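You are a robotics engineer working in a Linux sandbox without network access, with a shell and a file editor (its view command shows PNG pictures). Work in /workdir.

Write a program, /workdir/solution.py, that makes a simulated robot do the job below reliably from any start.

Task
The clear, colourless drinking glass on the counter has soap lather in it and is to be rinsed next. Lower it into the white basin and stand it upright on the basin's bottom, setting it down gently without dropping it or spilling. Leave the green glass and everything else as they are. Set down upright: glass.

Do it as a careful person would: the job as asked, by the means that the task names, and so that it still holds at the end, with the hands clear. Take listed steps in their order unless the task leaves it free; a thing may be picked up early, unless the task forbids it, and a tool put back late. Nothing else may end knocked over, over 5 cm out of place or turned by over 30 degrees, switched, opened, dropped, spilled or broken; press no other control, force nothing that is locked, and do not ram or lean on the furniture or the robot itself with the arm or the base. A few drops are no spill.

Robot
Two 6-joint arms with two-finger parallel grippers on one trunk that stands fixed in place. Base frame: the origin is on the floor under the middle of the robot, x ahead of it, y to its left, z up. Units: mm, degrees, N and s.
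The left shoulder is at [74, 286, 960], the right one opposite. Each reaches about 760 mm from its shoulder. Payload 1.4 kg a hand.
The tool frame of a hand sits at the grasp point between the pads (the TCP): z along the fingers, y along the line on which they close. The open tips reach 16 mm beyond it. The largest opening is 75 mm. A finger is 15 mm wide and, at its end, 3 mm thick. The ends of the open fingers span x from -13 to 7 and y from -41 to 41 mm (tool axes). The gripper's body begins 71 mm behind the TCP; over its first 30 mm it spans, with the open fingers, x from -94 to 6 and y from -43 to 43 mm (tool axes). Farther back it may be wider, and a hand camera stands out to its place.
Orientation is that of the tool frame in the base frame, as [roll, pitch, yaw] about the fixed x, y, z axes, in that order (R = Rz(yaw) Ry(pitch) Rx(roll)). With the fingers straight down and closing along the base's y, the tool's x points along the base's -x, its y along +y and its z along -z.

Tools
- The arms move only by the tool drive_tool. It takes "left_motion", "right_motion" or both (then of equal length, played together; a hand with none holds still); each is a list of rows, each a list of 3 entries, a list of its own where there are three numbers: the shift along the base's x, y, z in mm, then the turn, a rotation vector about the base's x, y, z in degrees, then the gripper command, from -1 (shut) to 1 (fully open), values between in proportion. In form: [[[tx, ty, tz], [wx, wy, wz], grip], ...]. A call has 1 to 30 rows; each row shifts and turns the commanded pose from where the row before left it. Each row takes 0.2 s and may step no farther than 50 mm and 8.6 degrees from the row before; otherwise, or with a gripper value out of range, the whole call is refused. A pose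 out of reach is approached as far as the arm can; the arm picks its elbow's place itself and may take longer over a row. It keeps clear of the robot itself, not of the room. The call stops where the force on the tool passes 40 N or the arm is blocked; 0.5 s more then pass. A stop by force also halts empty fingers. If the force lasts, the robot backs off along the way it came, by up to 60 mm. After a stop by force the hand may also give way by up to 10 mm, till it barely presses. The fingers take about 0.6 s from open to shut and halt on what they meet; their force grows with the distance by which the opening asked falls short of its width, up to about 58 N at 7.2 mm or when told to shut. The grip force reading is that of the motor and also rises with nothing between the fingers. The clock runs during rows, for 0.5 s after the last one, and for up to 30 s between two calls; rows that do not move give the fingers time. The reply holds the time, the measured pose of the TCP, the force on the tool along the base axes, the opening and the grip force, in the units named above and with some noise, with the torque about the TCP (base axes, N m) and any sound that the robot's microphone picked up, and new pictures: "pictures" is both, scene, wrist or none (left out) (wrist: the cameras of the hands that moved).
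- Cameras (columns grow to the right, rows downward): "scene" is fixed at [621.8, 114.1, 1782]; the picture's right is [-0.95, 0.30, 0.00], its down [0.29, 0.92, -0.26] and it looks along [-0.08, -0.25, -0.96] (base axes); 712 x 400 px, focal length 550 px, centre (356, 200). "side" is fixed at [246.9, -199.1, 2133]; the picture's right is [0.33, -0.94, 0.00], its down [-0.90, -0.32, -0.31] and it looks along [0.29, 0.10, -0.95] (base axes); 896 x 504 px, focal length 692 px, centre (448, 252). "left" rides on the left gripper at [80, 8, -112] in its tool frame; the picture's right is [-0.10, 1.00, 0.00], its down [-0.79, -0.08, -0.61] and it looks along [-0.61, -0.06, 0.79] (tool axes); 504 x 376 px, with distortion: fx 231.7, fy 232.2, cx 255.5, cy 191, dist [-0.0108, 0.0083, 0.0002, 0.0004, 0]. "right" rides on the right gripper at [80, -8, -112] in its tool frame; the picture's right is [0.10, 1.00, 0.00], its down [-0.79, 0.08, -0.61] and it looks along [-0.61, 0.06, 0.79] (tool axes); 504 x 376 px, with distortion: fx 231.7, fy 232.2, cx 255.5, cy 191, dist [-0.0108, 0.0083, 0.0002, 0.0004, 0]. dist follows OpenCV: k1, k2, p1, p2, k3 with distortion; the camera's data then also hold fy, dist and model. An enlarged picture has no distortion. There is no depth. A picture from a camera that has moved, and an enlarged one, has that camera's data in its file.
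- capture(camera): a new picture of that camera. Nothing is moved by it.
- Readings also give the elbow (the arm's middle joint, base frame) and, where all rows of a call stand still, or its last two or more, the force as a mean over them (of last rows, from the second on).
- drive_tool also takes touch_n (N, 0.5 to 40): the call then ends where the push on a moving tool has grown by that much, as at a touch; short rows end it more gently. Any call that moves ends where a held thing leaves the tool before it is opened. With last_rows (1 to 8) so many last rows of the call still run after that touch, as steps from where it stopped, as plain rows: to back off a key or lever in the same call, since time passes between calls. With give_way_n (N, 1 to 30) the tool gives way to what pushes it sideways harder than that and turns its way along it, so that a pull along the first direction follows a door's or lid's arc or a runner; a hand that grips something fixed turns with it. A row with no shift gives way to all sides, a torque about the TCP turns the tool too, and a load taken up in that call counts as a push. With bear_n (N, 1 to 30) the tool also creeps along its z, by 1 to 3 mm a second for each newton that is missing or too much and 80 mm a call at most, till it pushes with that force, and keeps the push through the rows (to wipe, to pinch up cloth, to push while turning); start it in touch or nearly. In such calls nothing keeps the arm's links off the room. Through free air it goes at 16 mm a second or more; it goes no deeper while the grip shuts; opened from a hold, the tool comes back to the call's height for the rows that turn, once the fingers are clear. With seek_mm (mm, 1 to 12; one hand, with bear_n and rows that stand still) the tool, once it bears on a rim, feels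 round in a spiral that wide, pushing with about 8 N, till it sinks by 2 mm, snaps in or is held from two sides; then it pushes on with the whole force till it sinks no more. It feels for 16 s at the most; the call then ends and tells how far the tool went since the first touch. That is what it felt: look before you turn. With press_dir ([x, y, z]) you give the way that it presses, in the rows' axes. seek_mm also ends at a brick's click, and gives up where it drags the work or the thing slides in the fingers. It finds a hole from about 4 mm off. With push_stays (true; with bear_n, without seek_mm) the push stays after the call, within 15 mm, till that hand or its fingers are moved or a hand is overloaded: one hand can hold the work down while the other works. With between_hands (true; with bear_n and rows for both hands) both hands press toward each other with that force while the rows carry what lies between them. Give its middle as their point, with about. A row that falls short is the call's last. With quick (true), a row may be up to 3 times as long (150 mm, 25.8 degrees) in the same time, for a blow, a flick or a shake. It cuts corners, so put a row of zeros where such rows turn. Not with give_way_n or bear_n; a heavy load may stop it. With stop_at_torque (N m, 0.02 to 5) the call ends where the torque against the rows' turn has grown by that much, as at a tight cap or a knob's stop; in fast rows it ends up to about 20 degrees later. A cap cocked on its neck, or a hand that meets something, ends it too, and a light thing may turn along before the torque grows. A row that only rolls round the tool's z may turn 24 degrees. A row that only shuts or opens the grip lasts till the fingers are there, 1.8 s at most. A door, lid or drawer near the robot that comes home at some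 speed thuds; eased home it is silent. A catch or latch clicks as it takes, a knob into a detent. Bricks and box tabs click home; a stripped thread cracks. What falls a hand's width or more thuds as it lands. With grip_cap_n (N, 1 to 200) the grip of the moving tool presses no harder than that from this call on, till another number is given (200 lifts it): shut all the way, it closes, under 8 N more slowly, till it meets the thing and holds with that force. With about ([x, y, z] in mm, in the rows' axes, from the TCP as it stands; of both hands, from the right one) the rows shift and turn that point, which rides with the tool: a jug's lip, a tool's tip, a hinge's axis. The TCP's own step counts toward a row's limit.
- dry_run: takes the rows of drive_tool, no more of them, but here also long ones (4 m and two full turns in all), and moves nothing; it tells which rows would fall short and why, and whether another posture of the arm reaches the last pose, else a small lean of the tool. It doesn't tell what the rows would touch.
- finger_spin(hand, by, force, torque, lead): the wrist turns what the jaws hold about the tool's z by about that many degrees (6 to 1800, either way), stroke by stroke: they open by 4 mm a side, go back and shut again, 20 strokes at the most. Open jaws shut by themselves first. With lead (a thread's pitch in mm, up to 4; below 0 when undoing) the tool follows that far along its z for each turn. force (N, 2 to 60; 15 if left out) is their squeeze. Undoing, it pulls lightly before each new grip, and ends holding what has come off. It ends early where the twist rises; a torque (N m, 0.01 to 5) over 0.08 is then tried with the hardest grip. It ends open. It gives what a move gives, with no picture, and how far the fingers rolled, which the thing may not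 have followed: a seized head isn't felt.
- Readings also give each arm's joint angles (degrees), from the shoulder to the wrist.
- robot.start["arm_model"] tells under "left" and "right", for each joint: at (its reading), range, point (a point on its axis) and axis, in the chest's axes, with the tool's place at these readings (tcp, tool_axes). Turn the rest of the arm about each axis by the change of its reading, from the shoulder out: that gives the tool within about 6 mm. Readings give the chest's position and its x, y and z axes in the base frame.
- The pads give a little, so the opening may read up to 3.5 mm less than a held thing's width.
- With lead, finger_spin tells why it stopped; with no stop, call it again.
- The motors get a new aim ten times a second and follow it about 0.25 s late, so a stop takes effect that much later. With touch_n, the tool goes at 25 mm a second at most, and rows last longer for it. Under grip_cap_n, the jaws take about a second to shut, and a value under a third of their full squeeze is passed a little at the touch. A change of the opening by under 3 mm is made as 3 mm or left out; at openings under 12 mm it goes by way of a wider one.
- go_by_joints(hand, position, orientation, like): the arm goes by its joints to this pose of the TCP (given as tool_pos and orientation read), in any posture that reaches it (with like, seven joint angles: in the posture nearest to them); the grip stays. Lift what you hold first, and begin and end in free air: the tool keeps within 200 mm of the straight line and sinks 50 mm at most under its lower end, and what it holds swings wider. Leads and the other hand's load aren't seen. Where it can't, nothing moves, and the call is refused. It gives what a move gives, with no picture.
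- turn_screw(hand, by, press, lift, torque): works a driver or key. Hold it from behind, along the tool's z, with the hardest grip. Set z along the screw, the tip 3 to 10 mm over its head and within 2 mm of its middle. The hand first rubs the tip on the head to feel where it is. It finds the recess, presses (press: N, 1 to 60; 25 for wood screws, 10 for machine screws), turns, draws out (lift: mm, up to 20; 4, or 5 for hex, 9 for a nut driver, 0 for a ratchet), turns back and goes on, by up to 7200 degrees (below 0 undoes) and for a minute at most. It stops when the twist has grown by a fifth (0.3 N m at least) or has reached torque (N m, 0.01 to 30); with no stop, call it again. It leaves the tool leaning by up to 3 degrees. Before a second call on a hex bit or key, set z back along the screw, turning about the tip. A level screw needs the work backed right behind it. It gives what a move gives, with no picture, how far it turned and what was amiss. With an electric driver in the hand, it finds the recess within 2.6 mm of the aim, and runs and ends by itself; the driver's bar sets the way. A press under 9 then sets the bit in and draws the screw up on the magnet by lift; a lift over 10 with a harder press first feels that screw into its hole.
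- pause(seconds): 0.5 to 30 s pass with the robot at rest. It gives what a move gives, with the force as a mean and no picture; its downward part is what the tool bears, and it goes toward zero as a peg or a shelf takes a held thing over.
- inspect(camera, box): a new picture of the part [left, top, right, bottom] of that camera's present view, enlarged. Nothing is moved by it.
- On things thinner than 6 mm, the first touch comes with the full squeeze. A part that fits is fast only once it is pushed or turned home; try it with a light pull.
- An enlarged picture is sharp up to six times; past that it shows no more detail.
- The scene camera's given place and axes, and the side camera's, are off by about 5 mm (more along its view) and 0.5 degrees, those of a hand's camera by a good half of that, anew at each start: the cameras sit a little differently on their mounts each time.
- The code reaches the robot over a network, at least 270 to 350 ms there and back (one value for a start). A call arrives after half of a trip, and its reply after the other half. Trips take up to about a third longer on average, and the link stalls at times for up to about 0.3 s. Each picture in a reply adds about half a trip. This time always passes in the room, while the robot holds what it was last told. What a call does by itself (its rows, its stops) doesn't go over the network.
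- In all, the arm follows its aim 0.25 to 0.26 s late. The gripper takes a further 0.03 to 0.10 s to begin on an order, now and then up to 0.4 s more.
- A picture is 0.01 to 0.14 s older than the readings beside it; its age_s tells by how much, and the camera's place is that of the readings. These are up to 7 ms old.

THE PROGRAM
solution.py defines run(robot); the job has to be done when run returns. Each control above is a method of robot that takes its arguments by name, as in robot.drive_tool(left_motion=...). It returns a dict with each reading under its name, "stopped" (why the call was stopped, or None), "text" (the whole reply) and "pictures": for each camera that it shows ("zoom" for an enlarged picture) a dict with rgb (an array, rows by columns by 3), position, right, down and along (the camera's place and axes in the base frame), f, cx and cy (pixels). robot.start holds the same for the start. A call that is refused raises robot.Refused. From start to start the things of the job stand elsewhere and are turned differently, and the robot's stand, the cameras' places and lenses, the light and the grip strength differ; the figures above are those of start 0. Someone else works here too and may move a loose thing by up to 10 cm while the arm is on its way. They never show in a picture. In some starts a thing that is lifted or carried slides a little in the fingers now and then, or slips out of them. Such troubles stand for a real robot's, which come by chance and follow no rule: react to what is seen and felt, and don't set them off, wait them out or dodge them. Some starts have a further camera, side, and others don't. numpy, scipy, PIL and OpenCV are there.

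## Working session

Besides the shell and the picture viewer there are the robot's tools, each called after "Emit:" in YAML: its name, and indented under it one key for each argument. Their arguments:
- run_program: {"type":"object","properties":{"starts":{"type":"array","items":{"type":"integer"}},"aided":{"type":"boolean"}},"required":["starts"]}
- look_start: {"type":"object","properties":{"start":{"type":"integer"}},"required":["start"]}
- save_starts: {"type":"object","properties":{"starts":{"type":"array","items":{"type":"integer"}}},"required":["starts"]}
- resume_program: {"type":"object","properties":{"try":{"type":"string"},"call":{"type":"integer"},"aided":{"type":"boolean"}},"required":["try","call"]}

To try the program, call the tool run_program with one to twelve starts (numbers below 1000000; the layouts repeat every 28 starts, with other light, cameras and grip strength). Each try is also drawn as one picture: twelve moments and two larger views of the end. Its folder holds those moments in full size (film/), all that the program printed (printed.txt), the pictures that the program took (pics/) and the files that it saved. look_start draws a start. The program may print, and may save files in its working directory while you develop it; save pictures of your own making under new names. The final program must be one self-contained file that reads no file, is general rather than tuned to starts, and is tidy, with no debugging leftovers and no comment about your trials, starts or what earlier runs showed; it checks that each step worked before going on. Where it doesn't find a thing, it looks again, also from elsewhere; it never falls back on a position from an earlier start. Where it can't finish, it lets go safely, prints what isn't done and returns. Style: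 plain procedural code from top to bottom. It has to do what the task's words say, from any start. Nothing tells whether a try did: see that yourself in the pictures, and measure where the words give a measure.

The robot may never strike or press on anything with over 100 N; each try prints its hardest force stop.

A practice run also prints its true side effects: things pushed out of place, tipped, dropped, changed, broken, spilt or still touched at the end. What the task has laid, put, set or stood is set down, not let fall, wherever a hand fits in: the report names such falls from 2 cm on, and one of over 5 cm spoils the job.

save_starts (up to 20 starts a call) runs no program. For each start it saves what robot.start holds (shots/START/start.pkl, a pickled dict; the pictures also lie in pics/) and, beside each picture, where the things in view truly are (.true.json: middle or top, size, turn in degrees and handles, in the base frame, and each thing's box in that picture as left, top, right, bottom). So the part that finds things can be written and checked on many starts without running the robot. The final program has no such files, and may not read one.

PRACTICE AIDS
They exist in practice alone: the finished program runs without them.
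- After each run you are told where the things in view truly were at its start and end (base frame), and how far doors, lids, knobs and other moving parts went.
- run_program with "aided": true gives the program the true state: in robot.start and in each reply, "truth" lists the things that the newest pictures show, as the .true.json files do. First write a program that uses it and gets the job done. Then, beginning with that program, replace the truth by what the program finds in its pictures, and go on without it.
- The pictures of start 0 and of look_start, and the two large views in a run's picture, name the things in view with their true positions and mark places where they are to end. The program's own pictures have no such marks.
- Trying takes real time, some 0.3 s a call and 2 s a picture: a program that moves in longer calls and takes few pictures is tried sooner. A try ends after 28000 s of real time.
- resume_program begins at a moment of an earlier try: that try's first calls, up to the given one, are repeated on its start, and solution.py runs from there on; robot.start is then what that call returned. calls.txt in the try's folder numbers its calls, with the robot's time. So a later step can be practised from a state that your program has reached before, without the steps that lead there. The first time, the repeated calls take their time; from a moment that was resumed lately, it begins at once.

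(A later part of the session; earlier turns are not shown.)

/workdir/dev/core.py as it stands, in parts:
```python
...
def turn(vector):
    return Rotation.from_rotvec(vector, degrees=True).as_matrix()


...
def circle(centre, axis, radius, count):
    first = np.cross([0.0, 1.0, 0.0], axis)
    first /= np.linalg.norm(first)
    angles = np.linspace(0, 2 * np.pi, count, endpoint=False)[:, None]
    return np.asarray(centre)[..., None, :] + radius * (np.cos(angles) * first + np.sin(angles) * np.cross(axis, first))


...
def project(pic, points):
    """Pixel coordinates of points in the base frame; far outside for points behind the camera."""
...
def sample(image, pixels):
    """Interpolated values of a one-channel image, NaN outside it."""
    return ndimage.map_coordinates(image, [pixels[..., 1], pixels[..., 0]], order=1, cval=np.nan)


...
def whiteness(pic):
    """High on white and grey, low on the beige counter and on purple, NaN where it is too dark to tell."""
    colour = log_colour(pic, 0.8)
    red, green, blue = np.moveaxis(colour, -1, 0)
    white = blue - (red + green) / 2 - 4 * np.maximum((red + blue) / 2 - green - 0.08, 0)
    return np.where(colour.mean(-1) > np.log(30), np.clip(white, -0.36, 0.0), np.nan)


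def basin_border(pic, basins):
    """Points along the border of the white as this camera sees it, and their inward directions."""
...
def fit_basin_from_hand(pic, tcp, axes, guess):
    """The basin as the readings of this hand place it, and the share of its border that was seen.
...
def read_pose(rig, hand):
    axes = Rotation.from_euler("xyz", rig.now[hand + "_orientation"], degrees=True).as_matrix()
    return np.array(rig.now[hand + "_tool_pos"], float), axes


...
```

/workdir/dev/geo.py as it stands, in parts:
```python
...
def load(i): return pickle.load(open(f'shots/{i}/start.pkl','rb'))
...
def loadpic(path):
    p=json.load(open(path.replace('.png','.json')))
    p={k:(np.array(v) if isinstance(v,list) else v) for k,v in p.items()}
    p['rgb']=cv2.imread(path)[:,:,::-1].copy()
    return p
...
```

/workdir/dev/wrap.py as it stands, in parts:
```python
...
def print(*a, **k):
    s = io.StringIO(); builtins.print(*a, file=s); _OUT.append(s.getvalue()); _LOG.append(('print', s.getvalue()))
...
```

```bash
cd /workdir && d=$(ls -d runs/* | tail -1); grep -v DBG $d/trace.txt | cut -c1-170  | sed 's/namespace//; s/array//g; s/<put_in_basin//; s/<run//' | sed -n '6,90p'
```

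```text
6 t16 l move<travel<step_aside 10 [ 266.2  298.9 1000.5] Fz 1.9 w 0.0 el 104.4 [([690.0, -335.0, 862.0], 0, 820.0)]   
7 t19 r set_opening<take_glass<relay 5 [ 323.2 -225.7  990.9] Fz 0.7 w 44.0 el 91.8 [([690.0, -335.0, 862.0], 0, 820.0)]   
8 t22 r move<travel<take_glass 12 [ 636.4 -331.9  990.7] Fz -3.2 w 44.0 el 37.1 [([690.0, -335.0, 862.0], 0, 820.0)]   
9 capture right [([690.0, -335.0, 862.0], 0, 820.0)]
10 t25 r move<settle<take_glass 6 [ 681.4 -301.   933.2] Fz 0.7 w 44.0 el 48.6 [([690.0, -335.0, 862.0], 0, 820.0)]   
11 t27 r move<settle<take_glass 2 [ 685.9 -301.   939.5] Fz -1.1 w 44.0 el 47.1 [([690.0, -335.0, 862.0], 0, 820.0)]   
12 capture right [([690.0, -335.0, 862.0], 0, 820.0)]
13 t30 r move<settle<take_glass 3 [ 685.3 -299.3  920.5] Fz 1.3 w 44.0 el 50.4 [([690.0, -335.0, 862.0], 0, 820.0)]   
14 t31 r move<settle<take_glass 2 [ 688.5 -300.5  924.9] Fz -1.5 w 44.0 el 49.7 [([690.0, -335.0, 862.0], 0, 820.0)]   
15 t33 r move<settle<take_glass 6 [ 684.9 -300.3  891.4] Fz 2.0 w 44.0 el 56.2 [([690.0, -335.0, 862.0], 0, 820.0)]   
16 t34 r move<settle<take_glass 2 [ 689.7 -299.6  901.8] Fz 1.3 w 44.0 el 54.8 [([690.0, -335.0, 862.0], 0, 820.0)]   
17 t36 r move<settle<take_glass 3 [ 685.  -300.5  892.4] Fz 1.7 w 44.0 el 56.1 [([690.0, -335.0, 862.0], 0, 820.0)]   
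18 t37 r move<settle<take_glass 2 [ 686.9 -300.3  897.5] Fz -1.3 w 44.0 el 55.2 [([690.0, -335.0, 862.0], 0, 820.0)]   
19 t41 r set_opening<take_glass<relay 9 [ 687.8 -301.3  899.3] Fz 0.8 w 6.0 el 55.1 [([684.0, -333.0, 863.0], 1, 820.0)]   
20 t43 r move<settle<relay 5 [ 683.2 -299.9  933.2] Fz -3.0 w 6.0 el 46.2 [([679.0, -330.0, 896.0], 2, 852.0)]   
21 t44 r move<settle<relay 2 [ 686.2 -302.   933.2] Fz -2.5 w 6.0 el 44.6 [([682.0, -331.0, 896.0], 2, 852.0)]   
22 t46 r move<settle<relay 2 [ 684.4 -301.5  929.8] Fz -1.1 w 6.0 el 45.6 [([680.0, -331.0, 891.0], 2, 848.0)]   
23 t47 r move<settle<relay 3 [ 685.8 -301.5  939.7] Fz -3.5 w 6.0 el 46.1 [([682.0, -331.0, 901.0], 1, 858.0)]   
24 t48 r move<relay 2 [ 687.3 -300.3  941.2] Fz -4.7 w 6.0 el 45.0 [([684.0, -331.0, 904.0], 2, 860.0)]   
25 t52 r move<relay 17 [ 442.3 -123.4  939.1] Fz -1.0 w 6.0 el 118.8 [([453.0, -156.0, 904.0], 2, 860.0)]   
26 t56 r move<relay 13 [430.7 114.  938.2] Fz -2.1 w 6.0 el 81.0 [([454.0, 88.0, 902.0], 1, 858.0)]   
27 t57 r move<settle<relay 3 [429.8 112.6 917.9] Fz -0.3 w 6.0 el 83.9 [([452.0, 87.0, 881.0], 1, 838.0)]   
28 t59 r lower_to_rest<relay 3 [430.  112.7 913.1] Fz 0.9 w 6.0 el 84.5 [([452.0, 87.0, 877.0], 1, 833.0)]   
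29 t60 r lower_to_rest<relay 3 [429.9 113.3 908.3] Fz 0.3 w 6.0 el 85.1 [([452.0, 87.0, 872.0], 1, 828.0)]   
30 t62 r lower_to_rest<relay 3 [429.5 113.5 902.7] Fz 0.2 w 6.0 el 85.8 [([452.0, 87.0, 866.0], 1, 823.0)]   
31 t63 r lower_to_rest<relay 3 [430.1 113.7 899.4] Fz 1.4 w 6.0 el 86.3 [([453.0, 88.0, 863.0], 1, 819.0)]   
32 t65 r lower_to_rest<relay 3 [432.3 115.4 899.2] Fz 1.9 w 6.0 el 86.8 [([455.0, 90.0, 863.0], 2, 819.0)]   
33 t66 r lower_to_rest<relay 3 [433.4 115.8 899. ] Fz 3.1 w 6.0 el 87.0 [([456.0, 91.0, 863.0], 2, 819.0)]   
34 t68 r lower_to_rest<relay 3 [434.9 117.  899. ] Fz 5.0 w 6.0 el 87.5 [([458.0, 92.0, 863.0], 2, 819.0)]   
35 t69 r let_go<relay 2 [435.  116.7 899.6] Fz 0.5 w 6.0 el 87.4 [([458.0, 92.0, 863.0], 2, 819.0)]   
36 t72 r set_opening<let_go<relay 12 [434.9 116.6 899.6] Fz -1.0 w 44.0 el 87.4 [([459.0, 94.0, 862.0], 0, 820.0)]   
37 t75 r move<settle<let_go 8 [434.2 116.5 954. ] Fz -1.5 w 44.0 el 80.8 [([459.0, 94.0, 862.0], 0, 820.0)]   
38 t80 r move<travel<step_aside 19 [ 266.9 -301.7  998.5] Fz -3.7 w 44.0 el 103.9 [([459.0, 94.0, 862.0], 0, 820.0)]   
39 t82 l set_opening<take_glass 5 [ 264.7  299.3 1000.2] Fz 0.3 w 44.0 el 104.7 [([459.0, 94.0, 862.0], 0, 820.0)]   
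40 t86 l move<travel<take_glass 17 [429.  116.5 991.3] Fz -1.8 w 44.0 el 93.8 [([459.0, 94.0, 862.0], 0, 820.0)]   
41 capture left [([459.0, 94.0, 862.0], 0, 820.0)]
42 t89 l move<settle<take_glass 6 [430.1  68.9 944.2] Fz 2.0 w 44.0 el 113.0 [([459.0, 94.0, 862.0], 0, 820.0)]   
43 capture left [([459.0, 94.0, 862.0], 0, 820.0)]
44 t92 l move<settle<take_glass 3 [429.1  67.1 923.4] Fz 0.8 w 44.0 el 115.4 [([459.0, 94.0, 862.0], 0, 820.0)]   
45 t93 l move<settle<take_glass 2 [430.4  66.8 931.1] Fz -3.1 w 44.0 el 114.9 [([459.0, 94.0, 862.0], 0, 820.0)]   
46 t95 l move<settle<take_glass 6 [429.1  67.4 898.3] Fz 1.3 w 44.0 el 118.9 [([459.0, 94.0, 862.0], 0, 820.0)]   
47 t97 l move<settle<take_glass 2 [430.3  66.  901.6] Fz -4.3 w 44.0 el 118.9 [([459.0, 94.0, 862.0], 0, 820.0)]   
48 t100 l set_opening<take_glass 9 [431.6  67.  902. ] Fz 0.2 w 6.4 el 118.9 [([458.0, 95.0, 863.0], 1, 820.0)]   
49 t101 l move<settle 4 [426.4  68.8 924. ] Fz -3.5 w 6.4 el 115.0 [([450.0, 95.0, 883.0], 3, 837.0)]   
50 t103 l move<settle 2 [429.4  68.7 926.2] Fz -2.8 w 6.4 el 114.7 [([454.0, 96.0, 885.0], 2, 841.0)]   
51 t106 l move 14 [635.2 128.8 875.4] Fz -2.3 w 6.4 el 49.5 [([663.0, 145.0, 836.0], 4, 790.0)]   
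52 t108 l move 6 [634.2 124.3 802.5] Fz -0.7 w 6.4 el 60.2 [([662.0, 146.0, 762.0], 4, 716.0)]   
53 t110 l move<settle 4 [634.8 123.8 776.5] Fz 0.2 w 6.4 el 62.4 [([663.0, 144.0, 737.0], 4, 691.0)]   
54 t111 l move<settle 2 [638.1 123.3 782. ] Fz -2.5 w 6.4 el 61.5 [([666.0, 143.0, 742.0], 4, 696.0)]   
55 t113 l lower_to_rest 3 [639.6 122.7 783.1] Fz -1.7 w 6.4 el 61.5 [([667.0, 143.0, 743.0], 4, 698.0)]   
56 t114 l lower_to_rest 3 [641.  122.9 783.5] Fz -0.7 w 6.4 el 61.5 [([669.0, 142.0, 744.0], 4, 699.0)]   
57 t116 l lower_to_rest 3 [643.7 122.  785. ] Fz 0.3 w 6.4 el 61.5 [([673.0, 142.0, 745.0], 4, 700.0)]   
58 t117 l lower_to_rest 3 [643.1 122.1 779.5] Fz -0.1 w 6.4 el 61.6 [([672.0, 142.0, 740.0], 4, 695.0)]   
59 t118 l put_in_basin<run 2 [635.4 124.9 773.2] Fz -0.4 w 6.4 el 62.2 [([663.0, 144.0, 733.0], 4, 687.0)]   
60 t121 l set_opening 8 [639.5 123.3 778.1] Fz -0.7 w 24.0 el 61.5 [([661.0, 141.0, 720.0], 1, 676.0)]   
61 t124 l set_opening 8 [642.9 121.4 782.5] Fz -0.6 w 2.0 el 61.0 [([674.0, 142.0, 722.0], 7, 675.0)]   
62 t125 l move 3 [638.4 122.9 808.5] Fz -4.5 w 2.0 el 60.3 [([667.0, 145.0, 745.0], 9, 697.0)]   
63 t127 l move 3 [616.5 138.6 808.4] Fz -3.0 w 2.0 el 71.6 [([644.0, 157.0, 746.0], 9, 697.0)]   
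64 t128 l move<settle 4 [617.8 136.5 782.6] Fz 0.2 w 2.0 el 72.5 [([646.0, 157.0, 721.0], 9, 672.0)]   
65 t130 l lower_to_rest 3 [619.5 136.4 781.5] Fz 2.4 w 2.0 el 72.7 [([649.0, 156.0, 721.0], 9, 673.0)]   
66 t131 l lower_to_rest 3 [621.3 136.4 781. ] Fz 2.7 w 2.0 el 72.8 [([651.0, 156.0, 721.0], 8, 673.0)]   
67 t133 l lower_to_rest 3 [622.6 135.7 780.5] Fz 2.6 w 2.0 el 72.8 [([653.0, 155.0, 721.0], 7, 673.0)]   
68 t134 l lower_to_rest 3 [625.6 134.3 779.9] Fz 4.8 w 2.0 el 72.8 [([658.0, 154.0, 721.0], 6, 674.0)]   
69 t136 l put_in_basin<run 2 [625.6 135.8 781.7] Fz -0.4 w 2.0 el 72.6 [([656.0, 154.0, 721.0], 7, 674.0)]   
70 t138 l set_opening 8 [625.  134.2 781.2] Fz 0.0 w 24.0 el 72.6 [([652.0, 153.0, 718.0], 5, 672.0)]   
71 t141 l set_opening 8 [625.1 134.  781.4] Fz -0.8 w 0.0 el 72.5 [([652.0, 153.0, 718.0], 5, 672.0)]   
72 t142 l move 3 [628.8 134.8 824. ] Fz -2.7 w 0.0 el 70.2 [([652.0, 153.0, 718.0], 5, 672.0)]   
73 t144 l move 4 [598.1 146.6 813.2] Fz -1.8 w 0.0 el 77.3 [([652.0, 153.0, 718.0], 5, 672.0)]   
74 t146 l move<settle 5 [596.2 147.6 782. ] Fz 1.3 w 0.0 el 78.0 [([652.0, 153.0, 718.0], 5, 672.0)]   
75 t147 l lower_to_rest 3 [597.6 147.9 777.4] Fz 0.8 w 0.0 el 78.4 [([652.0, 153.0, 718.0], 5, 672.0)]   
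76 t149 l lower_to_rest 3 [597.  148.1 772.4] Fz 2.3 w 0.0 el 78.5 [([652.0, 153.0, 718.0], 5, 672.0)]   
77 t150 l lower_to_rest 3 [597.3 148.  767.1] Fz 0.7 w 0.0 el 78.6 [([652.0, 153.0, 718.0], 5, 672.0)]   
78 t152 l lower_to_rest 3 [597.2 148.1 762.9] Fz 2.5 w 0.0 el 78.6 [([652.0, 153.0, 718.0], 5, 672.0)]   
79 t153 l lower_to_rest 3 [597.  148.3 757.9] Fz 2.7 w 0.0 el 78.7 [([652.0, 153.0, 718.0], 5, 672.0)]   
80 t155 l lower_to_rest 3 [597.  148.3 751.5] Fz 2.4 w 0.0 el 78.8 [([652.0, 153.0, 718.0], 5, 672.0)]   
81 t156 l lower_to_rest 3 [597.  148.2 746.9] Fz 1.4 w 0.0 el 78.8 [([652.0, 153.0, 718.0], 5, 672.0)]   
82 t158 l lower_to_rest 3 [597.9 148.2 743. ] Fz 2.5 w 0.0 el 78.8 [([652.0, 153.0, 718.0], 5, 672.0)]   
83 t159 l lower_to_rest 3 [598.2 147.5 738.2] Fz 2.1 w 0.0 el 78.8 [([652.0, 153.0, 718.0], 5, 672.0)]   
84 t160 l put_in_basin<run 2 [598.3 148.9 739.5] Fz -1.7 w 0.0 el 78.7 [([652.0, 153.0, 718.0], 5, 672.0)]   
85 t163 l set_opening 8 [597.9 147.7 740. ] Fz -0.5 w 24.0 el 78.7 [([657.0, 153.0, 718.0], 4, 674.0)]   
86 t167 l set_opening 8 [598.8 148.  740.3] Fz 0.5 w 0.0 el 78.7 [([657.0, 152.0, 718.0], 5, 673.0)]   
87 t169 l move 6 [600.  145.8 813.4] Fz -2.4 w 0.0 el 76.2 [([657.0, 152.0, 718.0], 5, 673.0)]   
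88 t170 l move 3 [578.1 147.4 809.3] Fz -2.6 w 0.0 el 78.4 [([657.0, 152.0, 718.0], 5, 673.0)]   
89 t172 l move<settle 4 [579.2 148.7 781.2] Fz 1.6 w 0.0 el 79.6 [([657.0, 152.0, 718.0], 5, 673.0)]   
90 t174 l lower_to_rest 3 [580.4 148.  778.7] Fz 2.3 w 0.0 el 79.9 [([657.0, 152.0, 718.0], 5, 673.0)]   
```

```bash
cd /workdir && cat > dev/bf.py <<'EOF'
import sys; sys.path.insert(0,'dev')
import core as c, geo, numpy as np, pickle, cv2, glob
from types import SimpleNamespace as S
np.set_printoptions(precision=1,suppress=True)
ims=[]
for run in sys.argv[1:]:
    f=sorted(glob.glob(f'runs/{run}*/pics/*_left.png'))[1]
    pic=geo.loadpic(f)
    L=[l for l in pickle.load(open(glob.glob(f'runs/{run}*/log.pkl')[0],'rb')) if l[0]=='drive_tool']
    rig=S(now=L[1][2]); tcp,axes=c.read_pose(rig,'left')
    D={}
    def pr(*a): D['a']=a; print(*a)
    c.print=pr
    print(c.fit_basin_from_hand(pic,tcp,axes,np.array([665,103,0.])))
    _,basin,x=D['a']
    im=cv2.resize(np.clip(pic['rgb'][:,:,::-1]*1.5,0,255).astype(np.uint8),None,fx=2,fy=2)[100:560]
    points,_=c.basin_border(pic,basin+[x[0],x[1],0])
    for p in c.project(pic,tcp+(points+x[2]*c.UP-tcp)@c.turn(x[3:])):
        cv2.circle(im,(int(2*p[0]+1),int(2*p[1]+1)-100),1,(0,0,255),-1)
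    ims.append(im)
cv2.imwrite('dev/m.png',np.vstack(ims))
EOF
python3 dev/bf.py 009 010
```

```text
DBG basin fit [668.4  94.8   0. ] [-9.4 -9.2  2.5 -1.9  2.1  4.3]
(array([659. ,  85.7,   0. ]), 0.6856839060783386)
DBG basin fit [674.3  86.5   0. ] [-17.7   0.5   2.6  -1.4   3.9  -0.1]
(array([656.6,  87. ,   0. ]), 0.6214872002601624)
```

View /workdir/dev/m.png

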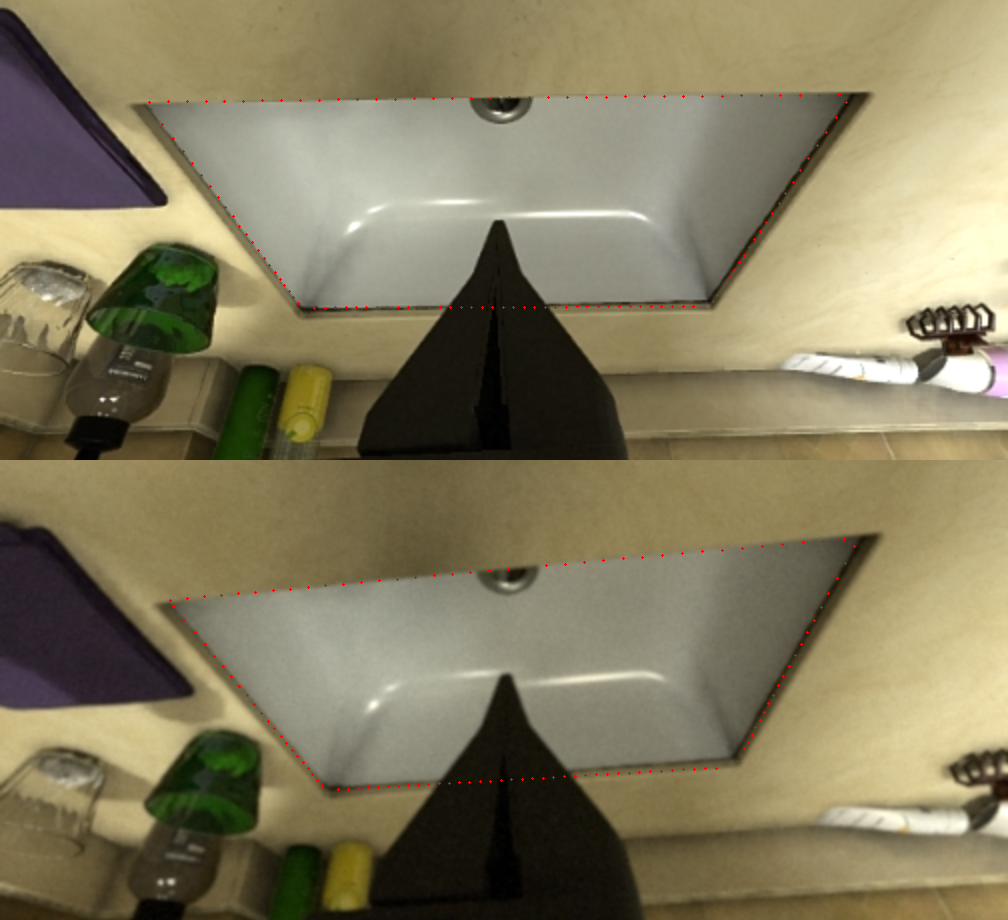

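```bash
cd /workdir && cat > dev/t.py <<'EOF'
import sys; sys.path.insert(0,'dev')
import core as c, geo, numpy as np, pickle, cv2, glob
from types import SimpleNamespace as S
from scipy.optimize import least_squares
np.set_printoptions(precision=1,suppress=True)
for run,px in (('009',[(133,105),(873,93),(714,309),(300,315)]),('010',[(158,144),(882,74),(740,309),(329,337)])):
    f=sorted(glob.glob(f'runs/{run}*/pics/*_left.png'))[1]
    pic=geo.loadpic(f)
    L=[l for l in pickle.load(open(glob.glob(f'runs/{run}*/log.pkl')[0],'rb')) if l[0]=='drive_tool']
    rig=S(now=L[1][2]); tcp,axes=c.read_pose(rig,'left')
    px=(np.array(px)+[0,100])/2-0.5
    P=np.array([[528,-130,820],[528,336,820],[806,336,820],[806,-130,820.]])
    def res(x): return (c.project(pic,tcp+(P+x[:3]-tcp)@c.turn(x[3:]))-px).ravel()
    r=least_squares(res,np.zeros(6)); print(r.x,r.fun)
    x=r.x
    print('drain',(c.project(pic,tcp+(np.array([[628,102,670],[659,102,672]])+x[:3]-tcp)@c.turn(x[3:]))+0.5)*2-[0,100])
    im=cv2.resize(np.clip(pic['rgb'][:,:,::-1]*1.7,0,255).astype(np.uint8),None,fx=6,fy=6,interpolation=cv2.INTER_CUBIC)
    ims=[im[int(6*p[1])-150:int(6*p[1])+150,int(6*p[0])-200:int(6*p[0])+200] for p in px]
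    cv2.imwrite(f'dev/m{run}.png',np.hstack(ims))
cv2.imwrite('dev/m.png',np.vstack([cv2.imread(f'dev/m{r}.png') for r in ('009','010')]))
EOF
python3 dev/t.py
```

```text
[-2.7 -6.7  2.9 -0.8  0.7  4.8] [-0.4 -0.4 -0.   0.2 -0.5 -0.1  1.2  0.5]
drain [[503.4  90.9]
 [503.9 118.6]]
[-4.4 -7.8  2.5 -0.6  2.5 -0. ] [ 0.   0.   0.1 -0.1 -0.2  0.1  0.1 -0. ]
drain [[509.8 105.2]
 [512.6 132.1]]
```

View /workdir/dev/m.png

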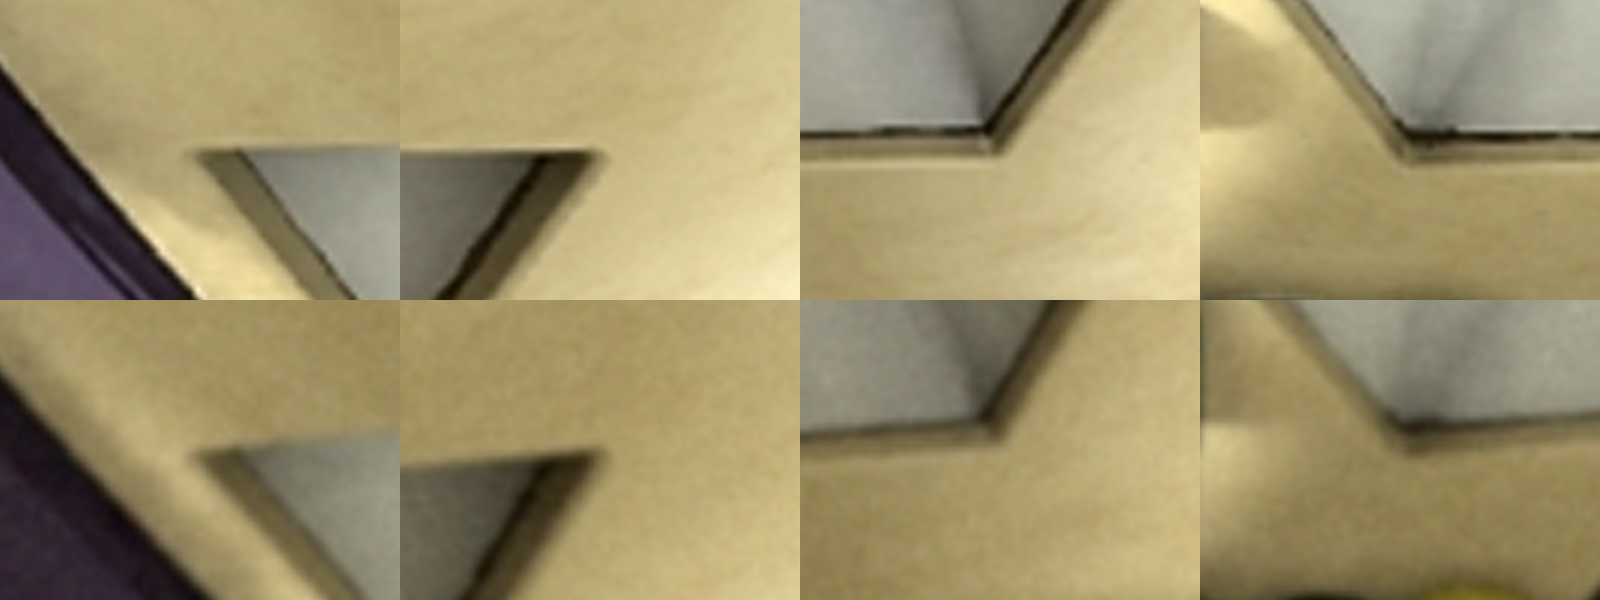

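```bash
cd /workdir && cat > dev/t.py <<'EOF'
import sys; sys.path.insert(0,'dev')
import core as c, geo, numpy as np, pickle, cv2, glob
from types import SimpleNamespace as S
from scipy.optimize import least_squares
np.set_printoptions(precision=1,suppress=True,linewidth=200)
for run,px in (('009',[(133,105),(873,93),(714,311),(302,317)]),('010',[(158,144),(882,74),(740,309),(329,337)])):
    f=sorted(glob.glob(f'runs/{run}*/pics/*_left.png'))[1]
    pic=geo.loadpic(f)
    L=[l for l in pickle.load(open(glob.glob(f'runs/{run}*/log.pkl')[0],'rb')) if l[0]=='drive_tool']
    rig=S(now=L[1][2]); tcp,axes=c.read_pose(rig,'left')
    px=(np.array(px)+[0,100])/2-0.5
    P=np.array([[528,-130,820],[528,336,820],[806,336,820],[806,-130,820.]])
    def res(x): return (c.project(pic,tcp+(P+x[:3]-tcp)@c.turn(x[3:]))-px).ravel()
    r=least_squares(res,np.zeros(6)); x=r.x; print(x)
    w=c.whiteness(pic)
    for name,a,b in (('near',P[0],P[1]),('+y',P[1],P[2]),('far',P[2],P[3]),('-y',P[3],P[0])):
        out=[]
        for t in np.linspace(0.08,0.92,10):
            ds=np.arange(-25,45,0.5)
            Q=a+(b-a)*t-ds[:,None]*c.UP*(-1 if name=='near' else 1)
            v=c.sample(w,c.project(pic,tcp+(Q+x[:3]-tcp)@c.turn(x[3:])))
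            v=np.nan_to_num(v,nan=-0.36)
            out.append(ds[8:-8][np.argmax(v[16:]-v[:-16]+v[11:-5]-v[5:-11])])
        print(name,np.array(out))
EOF
python3 dev/t.py
```

```text
[-3.9 -8.4  2.3 -1.   1.1  4.6]
near [-0.5 -1.5 -1.  -1.5 -1.5 -1.5 -1.5 -1.  -0.5  0.5]
+y [18.5 17.  19.  17.5 16.5 17.  18.  18.5 17.5 17. ]
far [ 12.5  13.   11.5  12.  -21.  -21.   17.   12.5  11.   11.5]
-y [6.5 6.  7.  7.5 7.5 8.  8.5 8.  9.  8.5]
[-4.4 -7.8  2.5 -0.6  2.5 -0. ]
near [ 0.  -2.  -2.  -1.5 -2.   2.  -1.  -1.  -0.5  1. ]
+y [18.5 17.5 18.5 17.5 17.5 18.  19.  20.5 18.5 20. ]
far [ 15.   13.5  14.5  15.  -21.  -21.  -21.   12.5  11.   11.5]
-y [7.5 7.  7.  7.  7.5 8.  8.  8.5 8.5 8. ]
```

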